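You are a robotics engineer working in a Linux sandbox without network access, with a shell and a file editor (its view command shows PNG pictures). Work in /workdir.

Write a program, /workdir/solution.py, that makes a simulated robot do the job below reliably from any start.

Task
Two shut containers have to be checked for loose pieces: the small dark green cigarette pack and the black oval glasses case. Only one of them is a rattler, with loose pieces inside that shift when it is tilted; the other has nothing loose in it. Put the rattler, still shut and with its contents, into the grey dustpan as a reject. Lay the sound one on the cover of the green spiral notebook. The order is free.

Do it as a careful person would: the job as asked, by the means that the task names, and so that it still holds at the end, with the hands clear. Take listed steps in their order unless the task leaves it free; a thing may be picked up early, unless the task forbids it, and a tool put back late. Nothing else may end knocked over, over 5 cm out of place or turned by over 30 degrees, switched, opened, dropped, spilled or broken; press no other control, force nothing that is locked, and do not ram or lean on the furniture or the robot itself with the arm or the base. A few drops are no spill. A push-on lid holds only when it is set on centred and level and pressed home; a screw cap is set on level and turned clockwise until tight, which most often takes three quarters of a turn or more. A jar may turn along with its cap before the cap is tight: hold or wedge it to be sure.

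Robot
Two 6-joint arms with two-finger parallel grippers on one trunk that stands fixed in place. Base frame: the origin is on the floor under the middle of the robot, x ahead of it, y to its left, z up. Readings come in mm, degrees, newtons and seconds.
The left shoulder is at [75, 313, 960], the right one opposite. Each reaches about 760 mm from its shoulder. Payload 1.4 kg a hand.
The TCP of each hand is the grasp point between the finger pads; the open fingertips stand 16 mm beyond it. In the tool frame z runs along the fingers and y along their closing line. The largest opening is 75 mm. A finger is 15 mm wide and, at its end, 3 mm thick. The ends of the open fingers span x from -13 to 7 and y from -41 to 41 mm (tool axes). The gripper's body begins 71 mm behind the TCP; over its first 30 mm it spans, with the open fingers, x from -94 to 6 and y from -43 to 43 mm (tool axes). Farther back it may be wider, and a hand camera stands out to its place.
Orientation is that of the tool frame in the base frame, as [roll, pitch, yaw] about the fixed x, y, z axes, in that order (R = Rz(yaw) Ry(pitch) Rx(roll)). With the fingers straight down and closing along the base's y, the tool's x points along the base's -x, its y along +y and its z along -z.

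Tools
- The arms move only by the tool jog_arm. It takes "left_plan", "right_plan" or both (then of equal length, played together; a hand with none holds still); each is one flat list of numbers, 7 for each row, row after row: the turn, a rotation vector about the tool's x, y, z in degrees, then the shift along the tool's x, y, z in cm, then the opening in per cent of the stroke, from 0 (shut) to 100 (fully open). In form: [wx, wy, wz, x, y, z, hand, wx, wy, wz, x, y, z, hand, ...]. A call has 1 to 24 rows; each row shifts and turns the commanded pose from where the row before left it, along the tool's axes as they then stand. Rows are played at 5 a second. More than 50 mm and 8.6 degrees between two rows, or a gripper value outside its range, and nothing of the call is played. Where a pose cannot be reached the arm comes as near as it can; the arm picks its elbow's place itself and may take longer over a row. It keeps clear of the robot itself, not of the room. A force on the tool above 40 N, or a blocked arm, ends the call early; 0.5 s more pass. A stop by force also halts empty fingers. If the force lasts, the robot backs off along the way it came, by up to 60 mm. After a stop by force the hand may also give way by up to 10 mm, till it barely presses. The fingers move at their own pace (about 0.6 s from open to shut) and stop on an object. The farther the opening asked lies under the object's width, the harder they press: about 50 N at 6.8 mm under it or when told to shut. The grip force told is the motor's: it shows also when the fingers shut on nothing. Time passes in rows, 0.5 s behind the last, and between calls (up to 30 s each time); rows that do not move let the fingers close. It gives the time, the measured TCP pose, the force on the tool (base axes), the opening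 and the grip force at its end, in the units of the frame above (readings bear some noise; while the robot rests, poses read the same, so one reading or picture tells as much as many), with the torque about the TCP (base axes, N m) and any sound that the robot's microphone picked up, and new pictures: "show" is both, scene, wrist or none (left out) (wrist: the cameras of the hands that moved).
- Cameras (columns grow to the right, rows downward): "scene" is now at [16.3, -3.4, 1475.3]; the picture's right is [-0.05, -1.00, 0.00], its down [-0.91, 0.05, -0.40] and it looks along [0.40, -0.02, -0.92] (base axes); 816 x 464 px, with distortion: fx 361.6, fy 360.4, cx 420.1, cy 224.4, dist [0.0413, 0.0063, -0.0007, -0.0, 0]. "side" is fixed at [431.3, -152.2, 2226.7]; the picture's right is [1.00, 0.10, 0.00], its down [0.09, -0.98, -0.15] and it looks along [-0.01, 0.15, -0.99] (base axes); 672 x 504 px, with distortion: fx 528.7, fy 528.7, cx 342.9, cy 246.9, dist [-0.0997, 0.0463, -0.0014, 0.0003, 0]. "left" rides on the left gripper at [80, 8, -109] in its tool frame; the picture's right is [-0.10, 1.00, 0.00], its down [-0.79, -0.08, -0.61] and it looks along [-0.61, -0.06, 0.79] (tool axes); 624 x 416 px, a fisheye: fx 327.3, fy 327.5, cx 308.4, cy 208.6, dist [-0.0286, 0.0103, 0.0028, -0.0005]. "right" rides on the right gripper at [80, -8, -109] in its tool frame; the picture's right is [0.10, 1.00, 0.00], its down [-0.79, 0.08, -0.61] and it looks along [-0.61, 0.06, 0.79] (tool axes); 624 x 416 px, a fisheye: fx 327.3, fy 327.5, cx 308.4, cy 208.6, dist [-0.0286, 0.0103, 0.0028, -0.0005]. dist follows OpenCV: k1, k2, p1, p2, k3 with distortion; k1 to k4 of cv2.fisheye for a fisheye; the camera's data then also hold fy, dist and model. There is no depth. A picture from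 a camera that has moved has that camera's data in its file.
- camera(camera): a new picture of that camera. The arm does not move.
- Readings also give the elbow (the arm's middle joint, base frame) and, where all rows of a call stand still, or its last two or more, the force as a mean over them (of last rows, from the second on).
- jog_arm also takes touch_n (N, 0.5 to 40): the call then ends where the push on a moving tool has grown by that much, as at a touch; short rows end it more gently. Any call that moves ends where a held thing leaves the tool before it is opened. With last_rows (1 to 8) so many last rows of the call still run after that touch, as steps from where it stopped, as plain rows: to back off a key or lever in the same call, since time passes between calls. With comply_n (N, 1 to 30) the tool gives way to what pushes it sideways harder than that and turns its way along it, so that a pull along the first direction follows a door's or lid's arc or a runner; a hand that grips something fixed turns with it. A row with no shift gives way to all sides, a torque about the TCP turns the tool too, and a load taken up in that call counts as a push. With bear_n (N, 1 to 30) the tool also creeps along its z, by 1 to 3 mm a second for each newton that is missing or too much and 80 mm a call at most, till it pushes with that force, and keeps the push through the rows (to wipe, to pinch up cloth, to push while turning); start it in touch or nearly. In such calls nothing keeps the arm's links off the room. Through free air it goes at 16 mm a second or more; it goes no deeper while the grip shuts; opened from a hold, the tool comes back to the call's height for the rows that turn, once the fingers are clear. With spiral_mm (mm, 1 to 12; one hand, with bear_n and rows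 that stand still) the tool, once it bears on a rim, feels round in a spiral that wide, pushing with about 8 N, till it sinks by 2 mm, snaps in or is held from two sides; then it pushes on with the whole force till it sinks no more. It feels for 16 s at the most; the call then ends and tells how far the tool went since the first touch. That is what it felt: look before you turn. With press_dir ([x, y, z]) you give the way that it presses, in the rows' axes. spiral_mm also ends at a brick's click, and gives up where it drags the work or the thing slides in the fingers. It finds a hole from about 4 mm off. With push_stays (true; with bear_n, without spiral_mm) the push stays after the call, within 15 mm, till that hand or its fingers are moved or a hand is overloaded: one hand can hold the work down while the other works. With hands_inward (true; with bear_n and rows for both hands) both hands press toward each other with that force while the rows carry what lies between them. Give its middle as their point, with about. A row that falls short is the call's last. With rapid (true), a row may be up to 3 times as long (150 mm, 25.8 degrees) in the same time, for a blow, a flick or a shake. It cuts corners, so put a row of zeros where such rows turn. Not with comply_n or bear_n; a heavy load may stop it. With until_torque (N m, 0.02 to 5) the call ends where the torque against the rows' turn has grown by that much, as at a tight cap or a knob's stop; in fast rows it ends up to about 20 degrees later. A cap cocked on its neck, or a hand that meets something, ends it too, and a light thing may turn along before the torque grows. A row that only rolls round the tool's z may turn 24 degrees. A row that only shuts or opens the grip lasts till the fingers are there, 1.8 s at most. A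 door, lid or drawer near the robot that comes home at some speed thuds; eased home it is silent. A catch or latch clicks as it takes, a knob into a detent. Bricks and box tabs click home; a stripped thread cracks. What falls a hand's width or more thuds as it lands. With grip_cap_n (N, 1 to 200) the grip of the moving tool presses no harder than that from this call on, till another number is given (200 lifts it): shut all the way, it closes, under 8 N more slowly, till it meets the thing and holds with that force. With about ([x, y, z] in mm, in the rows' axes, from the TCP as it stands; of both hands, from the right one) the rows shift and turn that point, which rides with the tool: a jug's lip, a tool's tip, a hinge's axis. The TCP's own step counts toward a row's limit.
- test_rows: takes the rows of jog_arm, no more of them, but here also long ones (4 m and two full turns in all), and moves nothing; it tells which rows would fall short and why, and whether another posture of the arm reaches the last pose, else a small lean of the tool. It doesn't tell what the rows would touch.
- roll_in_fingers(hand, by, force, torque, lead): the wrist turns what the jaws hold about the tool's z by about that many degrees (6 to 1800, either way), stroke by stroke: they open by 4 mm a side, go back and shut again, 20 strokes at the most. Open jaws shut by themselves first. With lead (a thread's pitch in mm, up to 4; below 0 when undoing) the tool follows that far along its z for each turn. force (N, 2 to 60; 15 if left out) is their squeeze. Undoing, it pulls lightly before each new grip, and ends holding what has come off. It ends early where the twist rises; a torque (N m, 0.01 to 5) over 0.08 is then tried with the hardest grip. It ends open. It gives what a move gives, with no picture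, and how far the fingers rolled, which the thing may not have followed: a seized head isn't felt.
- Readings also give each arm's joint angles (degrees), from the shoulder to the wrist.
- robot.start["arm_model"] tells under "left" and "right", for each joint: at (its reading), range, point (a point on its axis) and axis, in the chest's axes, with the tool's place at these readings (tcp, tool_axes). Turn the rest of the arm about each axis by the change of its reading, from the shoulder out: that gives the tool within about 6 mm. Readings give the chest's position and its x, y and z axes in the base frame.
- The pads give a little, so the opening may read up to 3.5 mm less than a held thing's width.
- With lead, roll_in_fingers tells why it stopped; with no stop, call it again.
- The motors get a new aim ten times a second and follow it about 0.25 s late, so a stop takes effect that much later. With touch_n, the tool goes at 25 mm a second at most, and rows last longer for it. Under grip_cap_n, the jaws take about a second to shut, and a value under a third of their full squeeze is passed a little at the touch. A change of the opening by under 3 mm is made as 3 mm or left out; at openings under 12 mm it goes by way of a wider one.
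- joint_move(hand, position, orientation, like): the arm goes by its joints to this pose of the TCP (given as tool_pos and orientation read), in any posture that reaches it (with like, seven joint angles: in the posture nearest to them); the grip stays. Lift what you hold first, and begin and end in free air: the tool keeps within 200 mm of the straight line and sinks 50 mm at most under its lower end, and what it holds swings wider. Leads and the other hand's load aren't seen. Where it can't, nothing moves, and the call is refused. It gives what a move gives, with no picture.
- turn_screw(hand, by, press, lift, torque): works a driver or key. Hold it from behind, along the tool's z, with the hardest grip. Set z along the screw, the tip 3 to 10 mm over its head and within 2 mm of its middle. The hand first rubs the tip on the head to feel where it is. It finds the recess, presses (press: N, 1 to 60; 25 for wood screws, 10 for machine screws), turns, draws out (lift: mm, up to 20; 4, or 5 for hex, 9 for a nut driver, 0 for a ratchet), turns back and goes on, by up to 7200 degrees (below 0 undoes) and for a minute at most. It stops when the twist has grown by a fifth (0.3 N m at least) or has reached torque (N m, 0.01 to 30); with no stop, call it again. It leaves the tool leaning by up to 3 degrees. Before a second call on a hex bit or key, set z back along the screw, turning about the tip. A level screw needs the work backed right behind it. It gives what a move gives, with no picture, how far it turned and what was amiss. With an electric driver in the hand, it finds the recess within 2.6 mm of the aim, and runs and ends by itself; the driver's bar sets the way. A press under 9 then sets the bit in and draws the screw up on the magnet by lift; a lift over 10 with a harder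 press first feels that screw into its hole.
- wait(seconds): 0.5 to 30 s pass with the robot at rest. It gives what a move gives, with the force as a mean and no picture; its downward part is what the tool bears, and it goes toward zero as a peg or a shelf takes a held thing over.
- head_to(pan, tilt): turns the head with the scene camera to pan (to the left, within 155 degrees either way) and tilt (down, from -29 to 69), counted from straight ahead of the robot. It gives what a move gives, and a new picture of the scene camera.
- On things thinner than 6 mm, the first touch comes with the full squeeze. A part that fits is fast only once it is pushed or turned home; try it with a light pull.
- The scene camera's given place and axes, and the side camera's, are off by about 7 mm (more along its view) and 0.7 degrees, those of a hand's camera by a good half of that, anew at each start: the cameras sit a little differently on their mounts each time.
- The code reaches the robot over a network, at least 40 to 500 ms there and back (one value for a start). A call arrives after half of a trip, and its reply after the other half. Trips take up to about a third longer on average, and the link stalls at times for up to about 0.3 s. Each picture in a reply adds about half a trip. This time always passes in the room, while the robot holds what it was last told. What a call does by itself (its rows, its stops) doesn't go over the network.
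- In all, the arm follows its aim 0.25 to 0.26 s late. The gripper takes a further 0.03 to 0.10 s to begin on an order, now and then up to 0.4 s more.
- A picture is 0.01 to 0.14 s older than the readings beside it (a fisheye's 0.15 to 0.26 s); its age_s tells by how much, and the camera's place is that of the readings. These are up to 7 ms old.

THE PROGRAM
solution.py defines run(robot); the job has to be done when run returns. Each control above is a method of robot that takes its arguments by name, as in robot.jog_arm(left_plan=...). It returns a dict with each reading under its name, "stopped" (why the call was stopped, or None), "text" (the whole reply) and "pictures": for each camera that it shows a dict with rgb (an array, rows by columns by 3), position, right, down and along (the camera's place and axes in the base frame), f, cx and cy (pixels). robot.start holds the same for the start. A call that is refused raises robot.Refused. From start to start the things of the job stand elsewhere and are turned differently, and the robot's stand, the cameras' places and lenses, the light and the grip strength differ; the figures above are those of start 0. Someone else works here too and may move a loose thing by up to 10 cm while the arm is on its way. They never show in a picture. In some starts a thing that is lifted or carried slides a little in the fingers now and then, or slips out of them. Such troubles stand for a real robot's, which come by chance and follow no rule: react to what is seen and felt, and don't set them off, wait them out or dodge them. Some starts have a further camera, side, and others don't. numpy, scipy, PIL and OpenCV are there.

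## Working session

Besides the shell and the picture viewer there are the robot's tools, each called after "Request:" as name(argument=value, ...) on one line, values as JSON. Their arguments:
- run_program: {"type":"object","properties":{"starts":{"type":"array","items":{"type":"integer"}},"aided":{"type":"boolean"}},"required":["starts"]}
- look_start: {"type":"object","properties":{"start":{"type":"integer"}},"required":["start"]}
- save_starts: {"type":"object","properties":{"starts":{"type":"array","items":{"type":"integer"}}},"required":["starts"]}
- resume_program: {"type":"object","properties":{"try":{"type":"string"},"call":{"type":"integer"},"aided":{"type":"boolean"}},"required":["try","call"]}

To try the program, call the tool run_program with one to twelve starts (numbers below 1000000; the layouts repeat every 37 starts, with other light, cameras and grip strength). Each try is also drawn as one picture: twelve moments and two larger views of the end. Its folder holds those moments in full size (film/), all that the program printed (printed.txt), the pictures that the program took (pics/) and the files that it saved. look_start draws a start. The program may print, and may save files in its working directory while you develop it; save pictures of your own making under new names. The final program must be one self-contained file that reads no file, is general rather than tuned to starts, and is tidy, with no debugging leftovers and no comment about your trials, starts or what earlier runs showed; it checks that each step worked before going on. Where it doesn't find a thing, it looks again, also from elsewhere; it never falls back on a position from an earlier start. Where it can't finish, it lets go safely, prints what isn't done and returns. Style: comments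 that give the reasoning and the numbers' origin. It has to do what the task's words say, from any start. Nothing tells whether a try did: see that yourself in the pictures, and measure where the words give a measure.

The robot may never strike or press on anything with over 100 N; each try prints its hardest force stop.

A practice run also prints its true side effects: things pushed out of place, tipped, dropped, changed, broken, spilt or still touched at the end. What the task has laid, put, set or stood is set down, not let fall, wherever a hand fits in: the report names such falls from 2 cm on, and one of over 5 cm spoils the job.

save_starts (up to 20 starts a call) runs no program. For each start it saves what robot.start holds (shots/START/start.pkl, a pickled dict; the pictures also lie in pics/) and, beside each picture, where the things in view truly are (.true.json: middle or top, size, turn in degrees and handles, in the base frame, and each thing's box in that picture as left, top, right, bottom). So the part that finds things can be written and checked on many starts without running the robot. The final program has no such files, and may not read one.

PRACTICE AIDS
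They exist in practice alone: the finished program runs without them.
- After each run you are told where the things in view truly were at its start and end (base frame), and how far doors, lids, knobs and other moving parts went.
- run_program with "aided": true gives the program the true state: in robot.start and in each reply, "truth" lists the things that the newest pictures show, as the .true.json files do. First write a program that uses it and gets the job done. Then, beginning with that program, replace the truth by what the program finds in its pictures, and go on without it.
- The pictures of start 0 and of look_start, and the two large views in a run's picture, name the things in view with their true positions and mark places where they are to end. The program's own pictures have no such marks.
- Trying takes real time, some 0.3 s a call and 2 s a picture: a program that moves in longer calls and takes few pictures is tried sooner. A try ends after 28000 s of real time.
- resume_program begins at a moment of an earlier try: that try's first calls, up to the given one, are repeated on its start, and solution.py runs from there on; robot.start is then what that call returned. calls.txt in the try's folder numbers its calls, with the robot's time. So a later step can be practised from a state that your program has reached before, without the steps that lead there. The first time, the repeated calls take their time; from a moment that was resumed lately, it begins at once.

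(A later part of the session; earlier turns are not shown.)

View /workdir/runs/042_start176/film.png

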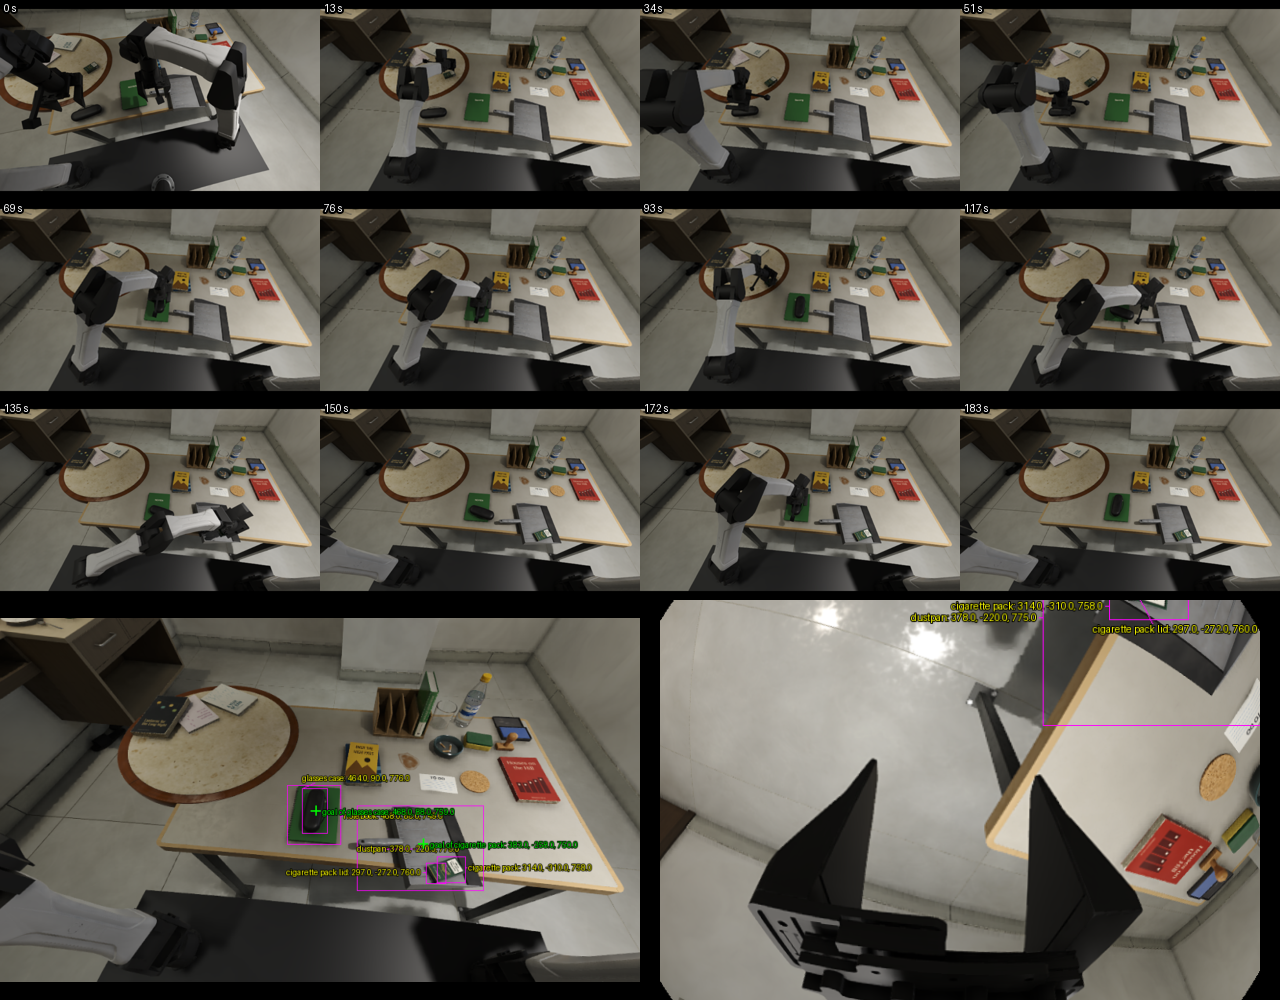

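```bash
cd /workdir; wc -l src/*.py; cat src/a_head.py src/b_things.py
```

```text
   72 src/a_head.py
   94 src/b_things.py
  328 src/c_vision.py
  243 src/d_arm.py
  248 src/e_plan.py
  211 src/f_hand.py
  227 src/g_job.py
 1423 total
"""Check two shut containers for loose pieces and sort them.

Lengths are in mm, angles in radians and places in the robot's base frame, unless a comment says
otherwise. A pose is a 4 x 4 matrix.
"""
from dataclasses import dataclass, replace
from functools import partial

import cv2
import numpy as np
from scipy.spatial.transform import Rotation

rad = np.radians
UP = np.array([0.0, 0.0, 1.0])
DESK = 743.0        # height of the desk and of the round top beside it
ROOTS = {'left': np.array([60.0, 300.0, 960.0]), 'right': np.array([60.0, -300.0, 960.0])}     # the first joints
REACH = 770.0       # from there to the farthest place on the desk that the fingertips touch, and the head's error
MIDDLE = np.array([500.0, 60.0, DESK])      # of the area in which the two arms work
CARRY = 80.0        # height at which things are carried: low, but over the dustpan's 64 mm when the arm sags


# ---------------------------------------------------------------------------------- geometry

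def turn(axis, angle):
    """Rotation matrix about the x, y or z axis (0, 1 or 2)."""
    c, s = np.cos(angle), np.sin(angle)
    i, j = (axis + 1) % 3, (axis + 2) % 3
    matrix = np.eye(3)
    matrix[i, i], matrix[i, j], matrix[j, i], matrix[j, j] = c, -s, s, c
    return matrix


def pose(place, axes):
    matrix = np.eye(4)
    matrix[:3, :3], matrix[:3, 3] = axes, place
    return matrix


def apply(frame, points):
    return np.asarray(points, float) @ frame[:3, :3].T + frame[:3, 3]


def shifted(frame, step):
    return pose(frame[:3, 3] + step, frame[:3, :3])


def wrap(angle):
    return (angle + np.pi) % (2 * np.pi) - np.pi


def bearing(vector):
    return np.arctan2(vector[1], vector[0])


def apart(a, b):
    """Distance of two places, seen from above."""
    return float(np.hypot(a[0] - b[0], a[1] - b[1]))


def rectangle(x0, x1, half_width, z):
    """Closed loop that runs anticlockwise, seen from above."""
    return np.array([[x0, -half_width, z], [x1, -half_width, z], [x1, half_width, z],
                     [x0, half_width, z], [x0, -half_width, z]], float)


def along(line, count):
    """That many evenly spaced points on a polyline."""
    run = np.r_[0, np.cumsum(np.linalg.norm(np.diff(line, axis=0), axis=1))]
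    at = np.linspace(0, run[-1], count)
    return np.stack([np.interp(at, run, line[:, k]) for k in range(line.shape[1])], axis=1)


# ------------------------------------------------------------------------------------ things

# The colour of a patch, or what an edge has more of on its left side. ANY is a step either way.
DARK, GREEN, LIGHT, ANY = range(4)


@dataclass(frozen=True, eq=False)
class Kind:
    """Shape of a thing, measured in close pictures.

    Its x runs along its length, and its origin lies under its middle.
    """
    name: str
    size: tuple
    hull: np.ndarray = None     # points of a dark convex body, whose silhouette is looked for
    lines: tuple = ()           # (polyline, DARK / GREEN / ANY) of further edges
    patches: tuple = ()         # (x from, x to, half width, colour) of plain parts of its top
    level: float = 0.0          # height at which most of its edges lie
    two_ended: bool = False     # whether its two ends look different
    glossy: bool = False        # whether its sides can mirror the desk, so that only its top shows
    shifts: tuple = ()          # how far from its middle it can be gripped, the best first
    widths: tuple = ()          # the least and the most that the fingers read in a square grip
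    squeeze: float = 0.0        # force of the grip, in N
    blocks: tuple = ()          # (x from, x to, y from, y to, top) of boxes that a hand must keep out of
    bed: tuple = None           # (x from, x to, half width, height) of the area on which things are laid

    def spots(self):
        """For each patch, 16 points spread over it, and its colour."""
        return [(np.array([[x, y, self.level] for x in np.linspace(x0, x1, 4) for y in np.linspace(-half, half, 4)]),
                 colour) for x0, x1, half, colour in self.patches]


def rounded_body(length, width, height, plan, section):
    """Points on a superellipsoid; the two exponents tell how square its plan and section are."""
    def power(value, exponent):
        return np.sign(value) * np.abs(value) ** (2 / exponent)
    around, up = np.meshgrid((np.arange(64) + 0.5) * np.pi / 32, np.linspace(-1.57, 1.57, 21))
    inset = width / 2 * (1 - power(np.cos(up), section))
    end = 0.62 * width - inset
    x = np.sign(np.cos(around)) * (length / 2 - 0.62 * width) + end * power(np.cos(around), plan)
    y = (width / 2 - inset) * power(np.sin(around), plan)
    return np.stack([x, y, height / 2 * (1 + power(np.sin(up), section))], axis=-1).reshape(-1, 3)


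def upset(kind, order, *patches):
    """A container as it may lie after a fall: its axes in another order, and only these patches known."""
    size = tuple(kind.size[axis] for axis in order)
    return replace(kind, size=size, hull=(kind.hull - kind.size[2] / 2 * UP)[:, order] + size[2] / 2 * UP,
                   lines=(), patches=patches, level=kind.level * size[2] / kind.size[2])


def strap_reach(x):
    """How far from the case's axis its stiff strap stands out; it arches along one side, at half height."""
    return 42 - 0.0046 * x ** 2


# A carton takes only a light grip; 15 N is still some 70 times its weight.
PACK = Kind('cigarette pack', (88, 46, 21), level=21, two_ended=True, glossy=True,
            shifts=(0, 14, 26), widths=(40, 51), squeeze=15, blocks=((-44, 44, -23, 23, 21),),
            patches=((-6, 38, 17, GREEN), (-37, -17, 15, LIGHT)),
            hull=np.vstack([rectangle(-43.8, 43.8, 23, 0), rectangle(-43.8, 43.8, 23, 20.5)]),
            lines=((rectangle(-41.5, -13.5, 18.8, 20.5)[::-1], DARK),))         # its white label
# A finger between the case and its strap would wedge there, so the grip goes round both: 72.5 mm at the middle.
CASE = Kind('glasses case', (159, 61, 39), patches=((-60, 60, 20, DARK),), level=20,
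            shifts=(5, -5, 22, 38), widths=(61.5, 73.5), squeeze=25,
            hull=rounded_body(159, 61, 38.5, 2.4, 2.6), blocks=((-80, 80, -31, 31, 40),))
UPSET = {CASE: (upset(CASE, [0, 2, 1], (-60, 60, 10, DARK)),),                      # on its side
         PACK: (upset(PACK, [0, 1, 2], (-6, 38, 17, GREEN)),                        # face down
                upset(PACK, [0, 2, 1], (-6, 38, 6, GREEN)),                         # on its side
                upset(PACK, [1, 2, 0], (-17, 17, 6, GREEN)))}                       # on end
NOTEBOOK = Kind('notebook', (210, 152, 13), patches=((-90, 90, 60, GREEN),), level=12,
                lines=((rectangle(-105, 105, 75, 12), GREEN),),
                blocks=((-105, 105, -77, 77, 13),), bed=(-105, 105, 72, 13))
DUSTPAN = Kind('dustpan', (214, 244, 64), patches=((73, 96, 100, DARK),), level=2, two_ended=True, lines=(
    (rectangle(62, 107, 120, 2), DARK),                                                         # rubber lip
    (np.array([[97, 121, 3], [-103, 121, 50], [-103, -121, 50], [97, -121, 3]], float), ANY),   # walls' tops
    *((np.array([[50, y, 0], [-68, y, 0]], float), ANY) for y in (121, -121)),                  # side walls' feet
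    *((np.array([[-125, y, 46], [-220, y, 52]], float), ANY) for y in (11, -11))),              # handle
    blocks=((-110, -100, -122, 122, 64), (-238, -100, -15, 15, 64),
            *((-110, x, y - 3, y + 3, 34 - 0.235 * x) for y in (121, -121) for x in range(-80, 101, 20))),
    bed=(-100, 62, 117, 2))


@dataclass(frozen=True, eq=False)
class Thing:
    kind: Kind
    place: np.ndarray
    yaw: float

    @property
    def frame(self):
        return pose(self.place, turn(2, self.yaw))
```

```bash
cd /workdir; cat src/c_vision.py
```

```text
# ------------------------------------------------------------------------------------ vision

class View:
    """A picture with its camera's geometry and a mask of the pixels that can be used."""

    def __init__(self, picture):
        self.place = np.array(picture['position'], float)
        u, _, v = np.linalg.svd(np.array([picture['right'], picture['down'], picture['along']], float))
        self.axes = u @ v
        self.focal = np.array([picture['f'], picture.get('fy', picture['f'])])
        self.centre = np.array([picture['cx'], picture['cy']])
        self.dist = np.array(picture.get('dist', np.zeros(5)), float)
        self.fisheye = picture.get('model') == 'fisheye'
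        # Logarithms make edges equally strong in bright and dim light; the 6 calms the grain of black.
        rgb = np.asarray(picture['rgb'], np.float32)
        self.log = np.log(cv2.GaussianBlur(rgb, (0, 0), 0.6) + 6)
        red, green, blue = np.moveaxis(self.log, 2, 0)
        dark = -self.log.max(axis=2)
        # Most of the room is light grey, which gives its brightness and the camera's colour cast. The
        # greens looked for are far from red but may lean to blue.
        cast = np.clip(np.median(green - red), -0.2, 0.15)
        self.features = np.dstack([dark - np.percentile(dark, 30), np.minimum(green - red - cast, green - blue + 0.25)])
        dark, green = np.moveaxis(self.features, 2, 0)
        # Glare adds white to the glossy pack, which thins its green as much as it lightens it.
        unglared = green * np.exp(np.clip(0.8 - dark, 0, 0.5))
        light = np.minimum((0.8 - dark) / 0.3, (0.25 - green) / 0.1)
        black = np.minimum((dark - 0.45) / 0.3, (0.35 - np.abs(green)) / 0.1)
        self.paint = np.clip(np.dstack([black, (unglared - 0.05) / 0.1, light]), 0, 1)
        self.novel = np.ones(rgb.shape[:2], np.float32)         # 0 where the middle of a container can't be
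        self.usable = np.zeros(rgb.shape[:2], np.uint8)
        self.usable[2:-2, 2:-2] = 1
        if self.fisheye:        # the corners beyond 64 degrees are black
            v, u = np.indices(self.usable.shape)
            self.usable[np.hypot(u - self.centre[0], v - self.centre[1]) > 1.03 * self.focal[0]] = 0

    def pixels(self, points):
        q = (np.asarray(points, float) - self.place) @ self.axes.T
        k = self.dist
        if self.fisheye:
            r = np.maximum(np.hypot(q[..., 0], q[..., 1]), 1e-9)
            t = np.arctan2(r, q[..., 2])
            xy = q[..., :2] * (t * np.polyval([k[3], k[2], k[1], k[0], 1], np.minimum(t * t, 1.5)) / r)[..., None]
        else:
            x, y = (q[..., i] / np.maximum(q[..., 2], 1.0) for i in (0, 1))
            r2 = np.minimum(x * x + y * y, 3.0)     # the lens model holds only inside the picture
            g = np.polyval([k[4], k[1], k[0], 1], r2)
            xy = np.stack([x * g + 2 * k[2] * x * y + k[3] * (r2 + 2 * x * x),
                           y * g + 2 * k[3] * x * y + k[2] * (r2 + 2 * y * y)], axis=-1)
        return np.clip(xy * self.focal + self.centre, -5000, 5000)

    def sample(self, image, pixels):
        """The image's values at a 2-D array of pixels, and whether each of them can be used."""
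        u, v = (np.ascontiguousarray(pixels[..., i], np.float32) for i in (0, 1))
        return (cv2.remap(image, u, v, cv2.INTER_LINEAR, borderMode=cv2.BORDER_REPLICATE),
                cv2.remap(self.usable, u, v, cv2.INTER_NEAREST) > 0)

    def hide(self, points, margin=4):
        """Mask whatever lies behind the convex hull of these points."""
        hull = cv2.convexHull(np.round(self.pixels(points)).astype(np.int32))
        cv2.fillConvexPoly(self.usable, hull, 0)
        cv2.polylines(self.usable, [hull], True, 0, 2 * margin)

    def rule_out(self, earlier):
        """Note as clutter all that looks as it did in an earlier view; the head repeats a pose within 2 pixels."""
        near = np.ones((5, 5))
        change = np.maximum(cv2.erode(earlier.log, near) - self.log, self.log - cv2.dilate(earlier.log, near))
        changed = (cv2.blur(change.max(axis=2), (3, 3)) > 0.2) | (earlier.usable == 0)
        self.novel = np.float32(cv2.dilate(np.uint8(changed), np.ones((21, 21))))


def cut(lines, spacing):
    """Cut polylines into short pieces: their starts, their ends and their sort of edge."""
    starts, ends, sorts = [], [], []
    for line, sort in lines:
        points = along(line, 2 + int(np.linalg.norm(np.diff(line, axis=0), axis=1).sum() / spacing))
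        starts.append(points[:-1])
        ends.append(points[1:])
        sorts += [sort] * (len(points) - 1)
    return np.vstack(starts), np.vstack(ends), np.array(sorts)


def edges_of(kind, eye, pieces):
    """The edges that a thing shows to a camera at `eye`, both in the thing's own frame."""
    lines = list(kind.lines)
    if kind.hull is not None:
        sight = -eye / np.linalg.norm(eye)
        right = np.cross(sight, [1.0, 0.0, 0.0])
        right /= np.linalg.norm(right)
        q = (kind.hull - eye) @ np.array([right, np.cross(right, sight), sight]).T
        rim = cv2.convexHull((1000 * q[:, :2] / q[:, 2:]).astype(np.float32), returnPoints=False).ravel()
        lines.append((kind.hull[np.r_[rim, rim[0]]], DARK))
    return cut(lines, 2 * (kind.size[0] + kind.size[1]) / pieces)


def fit_edges(view, edges, project, spread, reaches):
    """Adjust parameters until a model's edges lie on the picture's.

    edges(p) gives the model's pieces of edge, project(p, points) their pixels. The parameters start
    at zero and are held there with the standard deviations `spread`. Each round looks for edges as
    many pixels to either side as `reaches` says. Returns the parameters, the share of the model's
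    edges that is in view, and the share of those that the picture confirms.
    """
    spread = np.asarray(spread, float)
    p = np.zeros(len(spread))
    for reach in reaches:
        starts, ends, sorts = edges(p)
        middles = (starts + ends) / 2
        at = project(p, middles)
        run = project(p, ends) - project(p, starts)
        normal = run[:, ::-1] * [1, -1] / np.maximum(np.linalg.norm(run, axis=1), 1e-6)[:, None]
        # A step is the difference of the means to both sides. They are wide in the early rounds, so
        # that print and the case's thin strap hardly count. All is sampled in half pixels.
        band = max(4, min(int(1.4 * reach), 20))
        steps = np.arange(-2 * reach, 2 * reach + 1) / 2
        across = (np.arange(-2 * reach - band, 2 * reach + band) + 0.5) / 2
        profile, usable = view.sample(view.features, at[:, None] + across[:, None] * normal[:, None])
        profile = np.where((sorts == GREEN)[:, None], profile[..., 1], profile[..., 0])
        sums = np.cumsum(np.pad(profile, ((0, 0), (1, 0))), axis=1)
        rise = (sums[:, 2 * band:] - 2 * sums[:, band:-band] + sums[:, :-2 * band]) / band
        rise *= usable[:, 2 * band - 1:] & usable[:, :1 - 2 * band]
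        rise[sorts == ANY] = np.abs(rise[sorts == ANY])
        best = np.argmax(rise * np.exp(-0.5 * (steps / (reach + 2)) ** 2), axis=1)
        rows = np.arange(len(best))
        peak = np.clip(rise - 0.6 * rise[rows, best][:, None], 0, None) * (np.abs(steps - steps[best][:, None]) <= 2)
        offset = peak @ steps / np.maximum(peak.sum(axis=1), 1e-9)
        seen = usable[:, usable.shape[1] // 2]
        found = seen & (rise[rows, best] > 0.1)         # about three times the grain
        slope = np.stack([((project(p + 0.01 * step, middles) - at) * normal).sum(axis=1) / 0.01
                          for step in np.diag(spread)], axis=1)
        change = np.zeros(len(p))
        for scale in np.geomspace(reach, max(reach / 5, 0.7), 6):
            # Stray edges (shadows, print, the case's strap) fade as the scale shrinks. Neighbouring
            # pieces err alike, so each counts as uncertain by three times the scale.
            weight = found / (1 + ((offset - slope @ change) / scale) ** 2) ** 2 / (3 * scale) ** 2
            change = np.linalg.solve(slope.T * weight @ slope + np.eye(len(p)), slope.T * weight @ offset - p / spread)
        p = p + change * spread
    confirmed = found & (np.abs(offset - slope @ change) < 1.6)
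    return p, seen.mean(), confirmed.sum() / max(seen.sum(), 1)


@dataclass(frozen=True, eq=False)
class Sighting:
    thing: Thing
    tilt: np.ndarray        # rotation from the camera's reported axes to its true ones
    seen: float             # share of its edges that is in view
    quality: float          # share of those that is confirmed; halved if its colours are wrong


def as_shown(thing, tilt, pivot):
    """The pose in which a thing shows to a camera that is tilted about a pivot without knowing it."""
    return pose(pivot - tilt.T @ pivot, tilt.T) @ thing.frame


def refine(view, thing, pivot=None, reaches=(6, 4, 3, 3)):
    """Fit a thing that lies level near this guess.

    Its height is fitted too, by its size in the picture. With a pivot (the TCP, for a hand's camera)
    so is the hand's tilt, as the hand lies up to 6 degrees from its reading.
    """
    def decode(p):
        tilt = np.eye(3) if pivot is None else Rotation.from_rotvec([p[4], p[5], 0]).as_matrix()
        return replace(thing, place=thing.place + p[:3], yaw=thing.yaw + p[3]), tilt

    def frame(p):
        return as_shown(*decode(p), view.place if pivot is None else pivot)

    spread = [30, 30, 10, 0.3] + ([] if pivot is None else [rad(3), rad(3)])
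    p, seen, confirmed = fit_edges(
        view, lambda p: edges_of(thing.kind, apply(np.linalg.inv(frame(p)), view.place), 120),
        lambda p, points: view.pixels(apply(frame(p), points)), spread, reaches)
    colours = [1.0]
    for spots, colour in thing.kind.spots():
        paint, usable = view.sample(view.paint, view.pixels(apply(frame(p), spots))[None])
        if usable.any():        # print, glare or a thing on top may cover up to 40 % of a patch
            colours.append(paint[..., colour][usable].mean() / 0.6)
    return Sighting(*decode(p), seen, confirmed * (1 + min(colours)) / 2)


class Plan:
    """A picture laid flat on a level plane: a square of cells, rows along x and columns along y."""

    def __init__(self, view, middle, radius, cell):
        self.cell = cell
        ticks = np.arange(-radius, radius + cell, cell)
        self.places = np.asarray(middle, float) + np.stack(
            [*np.meshgrid(ticks, ticks, indexing='ij'), np.zeros((len(ticks),) * 2)], axis=-1)
        self.pixels = view.pixels(self.places)


def candidates(view, kind, middle, radius, count):
    """The likeliest poses of a thing within a radius: its edges are slid and turned over the plan."""
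    cell, step = (3.0, rad(9)) if kind.size[0] < 100 else (5.0, rad(4))
    pad = int((0.5 * np.hypot(*kind.size[:2]) + 60) / cell)
    plan = Plan(view, middle + kind.level * UP, radius + pad * cell, cell)
    features, usable = view.sample(cv2.GaussianBlur(view.features, (0, 0), 1.5 if view.fisheye else 0.4), plan.pixels)
    features = cv2.GaussianBlur(features, (0, 0), 1.0)
    usable = cv2.erode(usable.astype(np.uint8), np.ones((3, 3)))
    slopes = [[np.float32(usable * g) for g in np.gradient(features[..., k])] for k in (0, 1)]
    paint = cv2.GaussianBlur(view.sample(view.paint, plan.pixels)[0] * usable[..., None], (0, 0), 1.0)
    matches = {}

    def match(sort, sector):
        """How well each cell suits an edge that faces this way; capped, so no one edge rules."""
        if (sort, sector) not in matches:
            gx, gy = slopes[int(sort == GREEN)]
            c, s = np.float32(np.cos(sector * np.pi / 18)), np.float32(np.sin(sector * np.pi / 18))
            across, aslant = gx * c + gy * s, np.abs(gy * c - gx * s)
            fit = (0.5 * np.abs(across) if sort == ANY else across) - 0.5 * aslant
            matches[sort, sector] = np.clip(fit / 0.12, 0, 1)
        return matches[sort, sector]

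    side = len(usable) - 2 * pad
    best, best_yaw = np.zeros((side, side), np.float32), np.zeros((side, side))
    for yaw in np.arange(0, 2 * np.pi if kind.two_ended else np.pi, step):
        frame = Thing(kind, middle, yaw).frame
        starts, ends, sorts = edges_of(kind, apply(np.linalg.inv(frame), view.place), 28)
        rays = apply(frame, np.stack([starts, ends])) - view.place
        flat = view.place + rays * (middle[2] + kind.level - view.place[2]) / rays[..., 2:] - middle
        score = np.zeros_like(best)
        for start, end, sort in zip(*flat, sorts):
            i, j = pad + np.clip(np.round((start + end)[:2] / 2 / cell).astype(int), -pad, pad)
            score += match(sort, int(round(bearing(end - start) * 18 / np.pi + 9)) % 36)[i:i + side, j:j + side]
        colours = [sum(paint[i:i + side, j:j + side, colour] for i, j in
                       pad + np.round((apply(frame, spots) - middle)[:, :2] / cell).astype(int)) / len(spots)
                   for spots, colour in kind.spots()]
        score *= (1 + np.minimum(np.min(colours, axis=0) / 0.6, 1)) / len(sorts)
        best_yaw[score > best] = yaw
        best = np.maximum(best, score)
    # What stands upright at the desk's back, such as a book's spine, can look like a container lying far behind it.
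    to_middle, *to_roots = (np.linalg.norm((plan.places - centre)[pad:-pad, pad:-pad, :2], axis=2)
                            for centre in (middle, *ROOTS.values()))
    best *= (to_middle < radius) & (np.minimum(*to_roots) < REACH + kind.size[1] / 2)
    if kind.hull is not None:
        best *= view.sample(view.novel, plan.pixels[pad:-pad, pad:-pad])[0]
    found = []
    for _ in range(count):
        i, j = np.unravel_index(np.argmax(best), best.shape)
        found.append(Thing(kind, plan.places[i + pad, j + pad] - kind.level * UP, best_yaw[i, j]))
        cv2.circle(best, (int(j), int(i)), int(kind.size[1] / 3 / cell), 0, -1)
    return found


# A thing's outline changes with the angle that it is seen from, so the desk is searched in six parts.
TILES = np.array([[x, y, DESK] for x in (360, 680) for y in (-350, 50, 450)])


def moved(a, b, distance, degrees):
    return apart(a.place, b.place) > distance or abs(wrap(2 * (a.yaw - b.yaw))) / 2 > rad(degrees)


def rank(sighting, expected=None):
    """How sure a sighting is. Where the thing is expected it needs less proof, as glare may hide half of it."""
    trust = 1.35 if expected and not moved(sighting.thing, expected, 45, 20) else 1
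    return sighting.quality * min(1, sighting.seen + 0.4) * trust


def find_from_afar(view, kind, middles=TILES, radius=260, expected=None):
    """The best sighting of a thing around one of these places, on a support of their height."""
    guesses = [guess for middle in middles for guess in candidates(view, kind, middle, radius, 3)]
    guesses += [expected] if expected else []
    if kind.two_ended:
        guesses += [replace(guess, yaw=guess.yaw + np.pi) for guess in guesses]
    best = max((refine(view, guess) for guess in guesses), key=partial(rank, expected=expected))
    # From so far, size tells the height poorly: slide the thing along the line of sight to its support.
    sight = best.thing.place - view.place
    return replace(best, thing=replace(best.thing, place=view.place + sight * (middles[0][2] - view.place[2]) / sight[2]))


def find_from_hand(view, expected, pivot):
    """The best sighting of a thing near where it is expected, or up to 130 mm off if it was moved."""
    kind, reaches, key = expected.kind, (18, 12, 8, 5, 3, 3), partial(rank, expected=expected)
    guesses = [expected] + candidates(view, kind, expected.place, 130, 3)
    if kind.two_ended:
        guesses += [replace(guess, yaw=guess.yaw + np.pi) for guess in guesses[1:]]
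    best = max((refine(view, guess, pivot, reaches) for guess in guesses), key=key)
    # A fit may have caught on a shadow or on the strap, so try again from a little to each side,
    # and from nearer and farther, as the arm's height can be 30 mm off.
    again = [replace(best.thing, place=apply(best.thing.frame, step) * [1, 1, 0] + expected.place * UP)
             for step in ([0, 0, 0], [12, 0, 0], [-12, 0, 0], [0, 5, 0], [0, -5, 0])]
    sight = (best.thing.place - view.place) / (view.place[2] - best.thing.place[2])
    again += [replace(best.thing, place=best.thing.place + lower * sight) for lower in (-20, 20)]
    if kind.glossy:
        again += [replace(guess, kind=replace(kind, hull=kind.hull[kind.hull[:, 2] > 0])) for guess in again]
    best = max([best] + [refine(view, guess, pivot, reaches[1:]) for guess in again], key=key)
    return replace(best, thing=replace(best.thing, kind=kind))


def or_upset(sighting, postures, find, expected):
    """This sighting, unless it is doubtful and find(posture) fits clearly better for one of the postures."""
    others = [find(posture) for posture in postures if rank(sighting) < 0.85]
    return max([sighting] + others, key=lambda other: rank(other, expected) * (1.17 if other is sighting else 1))


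def strap_side(view, frame):
    """Above zero if the case's strap, a dark line 2 mm wide, shows on its +y side; below zero if on the other."""
    x, across = np.meshgrid(np.linspace(-32, 32, 17), np.arange(-8.0, 7.0), indexing='ij')
    strengths = []
    for side in (1, -1):
        points = np.stack([x, side * (strap_reach(x) + across), np.full_like(x, CASE.level)], axis=-1)
        dark, usable = view.sample(view.features[..., DARK], view.pixels(apply(frame, points)))
        line = (dark[:, 2:-2] - np.maximum(dark[:, :-4], dark[:, 4:])) * (usable[:, :-4] & usable[:, 4:])
        strengths.append(np.clip(line, 0, None).max(axis=1).mean())
    return strengths[0] - strengths[1]


def fit_mount(view, tool):
    """Where the open fingers truly are in a hand camera's picture.

    The camera sits some 3 mm off on its mount, half of what the case leaves free beside each finger.
    Returns the shift, in the tool's axes, and the share of the fingers' outline that was confirmed.
    """
    outline = np.array([[6.5, 58.5, -45], [6.5, 49.5, -24], [6.5, 45, -12], [6.5, 42.5, 0], [6.5, 40.5, 12],
                        [6, 39, 17], [0, 38, 17], [-6, 37.5, 13], [-13, 37.5, 6], [-25, 37.5, -12], [-40, 37.5, -35]])
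    edges = cut([(outline, DARK), (outline[::-1] * [1, -1, 1], DARK)], 2.0)
    shift, _, confirmed = fit_edges(view, lambda p: edges, lambda p, points: view.pixels(apply(tool, points + p)),
                                    [4, 4, 4], (24, 14, 9, 5, 3, 3))
    return shift, confirmed


def hide_hand(view, tool, width):
    """Mask the fingers and the gripper's body in its own camera's picture."""
    for side in (1, -1):
        for part in ([[7, 0, 17], [7, 4, 14], [-13, 0, 8], [7, 8, -14], [-27, 0, -14]],
                     [[7, 8, -14], [-27, 0, -14], [7, 27, -54], [7, 27, -68], [-65, 0, -68]]):
            view.hide(apply(tool, (np.array(part) + [0, width / 2, 0]) * [1, side, 1]))
    view.hide(apply(tool, [[6, y, z] for y in range(-60, 61, 20) for z in (-62, -100)]))
```

```bash
cd /workdir; cat src/d_arm.py
```

```text
# -------------------------------------------------------------------------------------- arms

class Trouble(Exception):
    """A step did not work. The job goes on from a fresh look."""


def facing(heading, lean, roll=0.0):
    """Axes of a hand that points down, leans toward `heading` and is then rolled.

    Without a roll its camera hangs on the underside, so it can lean 45 degrees at most at the desk.
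    """
    return turn(2, heading) @ turn(1, np.pi - lean) @ turn(2, roll)


def hand_points(width):
    """Points all over a hand with that opening, in the tool's axes: the fingers' first."""
    fingers = [[x, side * (width / 2 + y), z] for side in (1, -1) for x, y, z in (
        (6, 2, 17), (-6, 2, 13), (7, 8, -12), (-25, 5, -12), (7, 16, -33), (7, 27, -55), (-50, 15, -55))]
    body = [[x, y, z] for x in range(-94, 7, 25) for y in (-43, 0, 43) for z in (-71, -101)]
    camera = [[x, y, z] for x in (68, 98) for y in (-22, 22) for z in (-102, -130)]
    wrist = [[x, y, -166] for x in (-80, -8) for y in (-36, 36)]
    return np.array(fingers + body + camera + wrist, float)


OPEN_HAND = hand_points(75)


def headroom(tool):
    """How far a hand could sink before it meets the robot's own body.

    That is a wide plate which reaches to x = 165 and, with the margin that the robot keeps, z = 875.
    A steep ramp stands for its front face, so that paths climb over it smoothly.
    """
    x, _, z = apply(tool, OPEN_HAND).T
    return (z - 875 + 4 * np.maximum(x - 165, 0)).min()


def raised(tool):
    return shifted(tool, max(-headroom(tool), 0) * UP)


def in_steps(between, longest, widest):
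    """The fewest poses along a path from between(0) to between(1) with steps that short, clear of the body."""
    for count in range(1, 100):
        path = [raised(between(part)) for part in np.linspace(0, 1, count + 1)]
        if all(np.linalg.norm(b[:3, 3] - a[:3, 3]) < longest
               and Rotation.from_matrix(a[:3, :3].T @ b[:3, :3]).magnitude() < widest for a, b in zip(path, path[1:])):
            break
    return path[1:]


class Reach:
    """Kinematics of one arm. Lengths and limits are those of robot.start['arm_model'].

    The joints are: swivel, shoulder, elbow, wrist pitch, wrist yaw and roll.
    """
    OFFSET, UPPER, FORE, BEND, WRIST = 20.0, 264.0, 252.3, rad(13.76), 74.0
    TCP = np.array([44.0, 0.0, 166.3])      # from the last two joints, in the tool's axes
    # 5 degrees inside the limits. The elbow stays 18 degrees short of straight: nearer to it, the
    # joints' friction is reckoned as a force of over 40 N and stops the arm.
    LOW, HIGH = rad([-100, -83, 32, -83, -83, -113]), rad([100, 113, 170, 83, 83, 113])

    def __init__(self, side):
        self.side = side
        self.outward = 1 if side == 'left' else -1
        self.root = ROOTS[side]

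    def links(self, q):
        """The places of shoulder, elbow, wrist and last joints, and the tool's pose."""
        swivel = turn(2, q[0])
        joints = [self.root + swivel[:, 0] * self.OFFSET]
        for length, pitch in ((self.UPPER, q[1]), (self.FORE, q[1] + q[2] - self.BEND), (self.WRIST, sum(q[1:4]))):
            joints.append(joints[-1] + swivel @ [np.sin(pitch), 0, np.cos(pitch)] * length)
        axes = swivel @ turn(1, sum(q[1:4])) @ turn(0, q[4]) @ turn(2, q[5])
        return joints, pose(joints[-1] + axes @ self.TCP, axes)

    def angles(self, tool):
        """Joint angles for a pose, elbow up. Out of reach, the elbow comes out straight."""
        x, y, z = tool[:3, 3] - tool[:3, :3] @ self.TCP - self.root
        swivel = np.arctan2(y, x)
        axes = turn(2, -swivel) @ tool[:3, :3]
        pitch = np.arctan2(axes[0, 2], axes[2, 2]) % (2 * np.pi)
        out, up = np.hypot(x, y) - self.OFFSET - self.WRIST * np.sin(pitch), z - self.WRIST * np.cos(pitch)
        bend = np.arccos(np.clip((out ** 2 + up ** 2 - self.UPPER ** 2 - self.FORE ** 2)
                                 / (2 * self.UPPER * self.FORE), -1, 1))
        shoulder = np.arctan2(out, up) - np.arctan2(self.FORE * np.sin(bend), self.UPPER + self.FORE * np.cos(bend))
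        elbow = bend + self.BEND
        return np.array([swivel, shoulder, elbow, pitch - shoulder - elbow,
                         -np.arcsin(np.clip(axes[1, 2], -1, 1)), np.arctan2(axes[1, 0], axes[1, 1])])

    def slack(self, tool):
        """How far the tightest joint is from its limit; below zero the pose is out of reach.

        Each 4 mm of headroom count as a degree.
        """
        q = self.angles(tool)
        slack = min((q - self.LOW).min(), (self.HIGH - q).min())
        return slack if slack < -0.1 else min(slack, rad(headroom(tool) / 4))

    def inward(self, place):
        """Level direction from a place toward the arm's root."""
        return (self.root - place) * [1, 1, 0] / apart(self.root, place)

    def within_reach(self, tool):
        """The pose, drawn in as far as the elbow needs it and raised clear of the robot's body."""
        while self.angles(tool)[2] < self.LOW[2] and apart(tool[:3, 3], self.root) > 200:
            tool = shifted(tool, 2 * self.inward(tool[:3, 3]))
        return raised(tool)


class Arm(Reach):
    """One arm, with its last readings, its commanded pose and what its camera has taught it."""

    def __init__(self, robot, side):
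        super().__init__(side)
        self.robot = robot
        self.readings = robot.start
        self.aim = self.tool            # the commanded pose, from which the rows count
        self.opening = 75.0             # as commanded
        self.load = None                # the kind of thing that is held,
        self.grip = None                # the tool's pose in that thing's frame,
        self.width = None               # the opening when it was gripped,
        self.source = None              # and the thing as it lay before
        self.sounds = 0                 # calls in which the microphone picked something up
        self.offset = np.zeros(3)       # from a place as the head sees it to the same in this arm's readings
        self.mount, self.mount_quality = np.zeros(3), 0.0
        self.fit_camera()

    def read(self, name):
        return self.readings[f'{self.side}_{name}']

    @property
    def tool(self):
        return pose(self.read('tool_pos'), Rotation.from_euler('xyz', self.read('orientation'), degrees=True).as_matrix())

    def jog(self, path, **options):
        """One call of jog_arm through these poses, one to a row."""
        rows = []
        for target in path:
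            step = np.linalg.inv(self.aim) @ target
            rows += [*Rotation.from_matrix(step[:3, :3]).as_rotvec(degrees=True), *step[:3, 3] / 10, self.opening / 0.75]
            self.aim = target
        try:
            self.readings = self.robot.jog_arm(**{f'{self.side}_plan': [float(v) for v in rows]}, **options)
        except self.robot.Refused as refusal:
            self.aim = self.tool
            raise Trouble(f'a move of the {self.side} arm was refused: {refusal}') from refusal
        heard = self.readings.get('heard')
        self.sounds += bool(heard) and 'thud' not in str(heard)     # a thud is something that fell

    def play(self, path, show=False, **options):
        """Go through these poses, and check that the arm got there and still has its load."""
        for first in range(0, len(path), 24):
            if show and first + 24 >= len(path):
                options['show'] = 'wrist'
            self.jog(path[first:first + 24], **options)
            problem = self.readings['stopped']
            # A row that falls short ends the call too, but does not count as a stop.
            if not problem and 'out of reach' in self.readings['text']:
                problem = 'it did not get to where it was sent'
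            if not problem and np.linalg.norm(self.tool[:3, 3] - self.aim[:3, 3]) > 50:
                problem = 'something holds it back'
                self.jog([self.tool], rapid=True)
            if problem:         # the robot's own command is then back at about where the tool is
                self.aim = self.tool
            # Fingers without force are either on their way to shut, or have only eased for a moment.
            if self.load and (problem or self.read('grasp_force') < self.load.squeeze / 4):
                self.jog([self.aim] * 5, **options)
            if self.load and self.read('width') < 12:
                problem, self.load = f'the {self.load.name} is no longer in the fingers', None
            if problem:
                raise Trouble(f'{self.side} arm: {problem}')

    def line(self, aim, pace=20, rest=0, **options):
        """Straight to a commanded pose, by `pace` mm and 6 degrees a row at most, then `rest` rows at rest."""
        start = self.aim
        shift = aim[:3, 3] - start[:3, 3]
        spin = Rotation.from_matrix(start[:3, :3].T @ aim[:3, :3]).as_rotvec()
        path = in_steps(lambda part: pose(start[:3, 3] + shift * part, start[:3, :3] @ Rotation.from_rotvec(
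            spin * part).as_matrix()), pace, rad(6))
        self.play(path + [path[-1]] * rest, **options)

    def move(self, target, **options):
        """Straight to a nearby pose, counted from where the tool is.

        The soft arm trails its command by up to 15 mm. So the next step of an approach makes up for
        what the one before left over.
        """
        tool = self.tool
        self.line(self.within_reach(pose(self.aim[:3, 3] + target[:3, 3] - tool[:3, 3],
                                         target[:3, :3] @ tool[:3, :3].T @ self.aim[:3, :3])), **options)

    def rise(self, height, **options):
        """Straight up, drawing in where the arm is stretched out."""
        self.line(self.within_reach(shifted(self.aim, height * UP)), **options)

    def swing(self, *targets, rest=0, **options):
        """Long moves through free air, by the joints so that none meets its limit; slower with a load."""
        def between(start, target, part):
            first, last = self.angles(start), self.angles(target)
            tool = self.links(first + (last - first) * part)[1]
            return shifted(tool, max(start[2, 3] + (target[2, 3] - start[2, 3]) * part - tool[2, 3], 0) * UP)

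        path = [self.aim]
        for target in map(self.within_reach, targets):
            path += in_steps(partial(between, path[-1], target), *((50, rad(11)) if self.load else (70, rad(14))))
            path.append(path[-1])           # fast rows would cut the corner without this rest
        self.play(path[1:] + [path[-1]] * rest, rapid=True, **options)

    def park(self):
        """Fold the arm out to its side, high above the desk and out of the head's view of it."""
        self.opening = 75.0
        parked = self.links(rad([72 * self.outward, 10, 88, 80, 0, 0]))[1]
        if not np.allclose(self.aim, parked, atol=0.01):
            self.swing(parked)

    def learn_offset(self, change):
        self.offset = np.clip(self.offset + change, -45, 45)

    def fit_camera(self):
        """Keep the best fit of the open fingers; a dark background spoils some."""
        if self.read('width') > 73:
            mount, quality = fit_mount(View(self.readings['pictures'][self.side]), self.tool)
            if quality > max(self.mount_quality, 0.6):
                self.mount, self.mount_quality = mount, quality

    def hide_in(self, view):
        """Mask this arm and its load in another camera's picture. Its links are about 110 mm thick."""
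        joints, tool = self.links(self.angles(self.tool))
        cube = np.array([[x, y, z] for x in (-55, 55) for y in (-55, 55) for z in (-55, 55)])
        for a, b in zip(joints, joints[1:]):
            view.hide(np.vstack([a + cube, b + cube]), 2)
        view.hide(apply(tool, hand_points(self.read('width'))))
        if self.load:
            view.hide(apply(tool @ np.linalg.inv(self.grip), self.load.hull))

    def view(self):
        """The picture that came with the last move, with the hand masked."""
        self.fit_camera()
        view = View(self.readings['pictures'][self.side])
        view.place -= self.tool[:3, :3] @ self.mount
        hide_hand(view, self.tool, self.read('width'))
        return view
```

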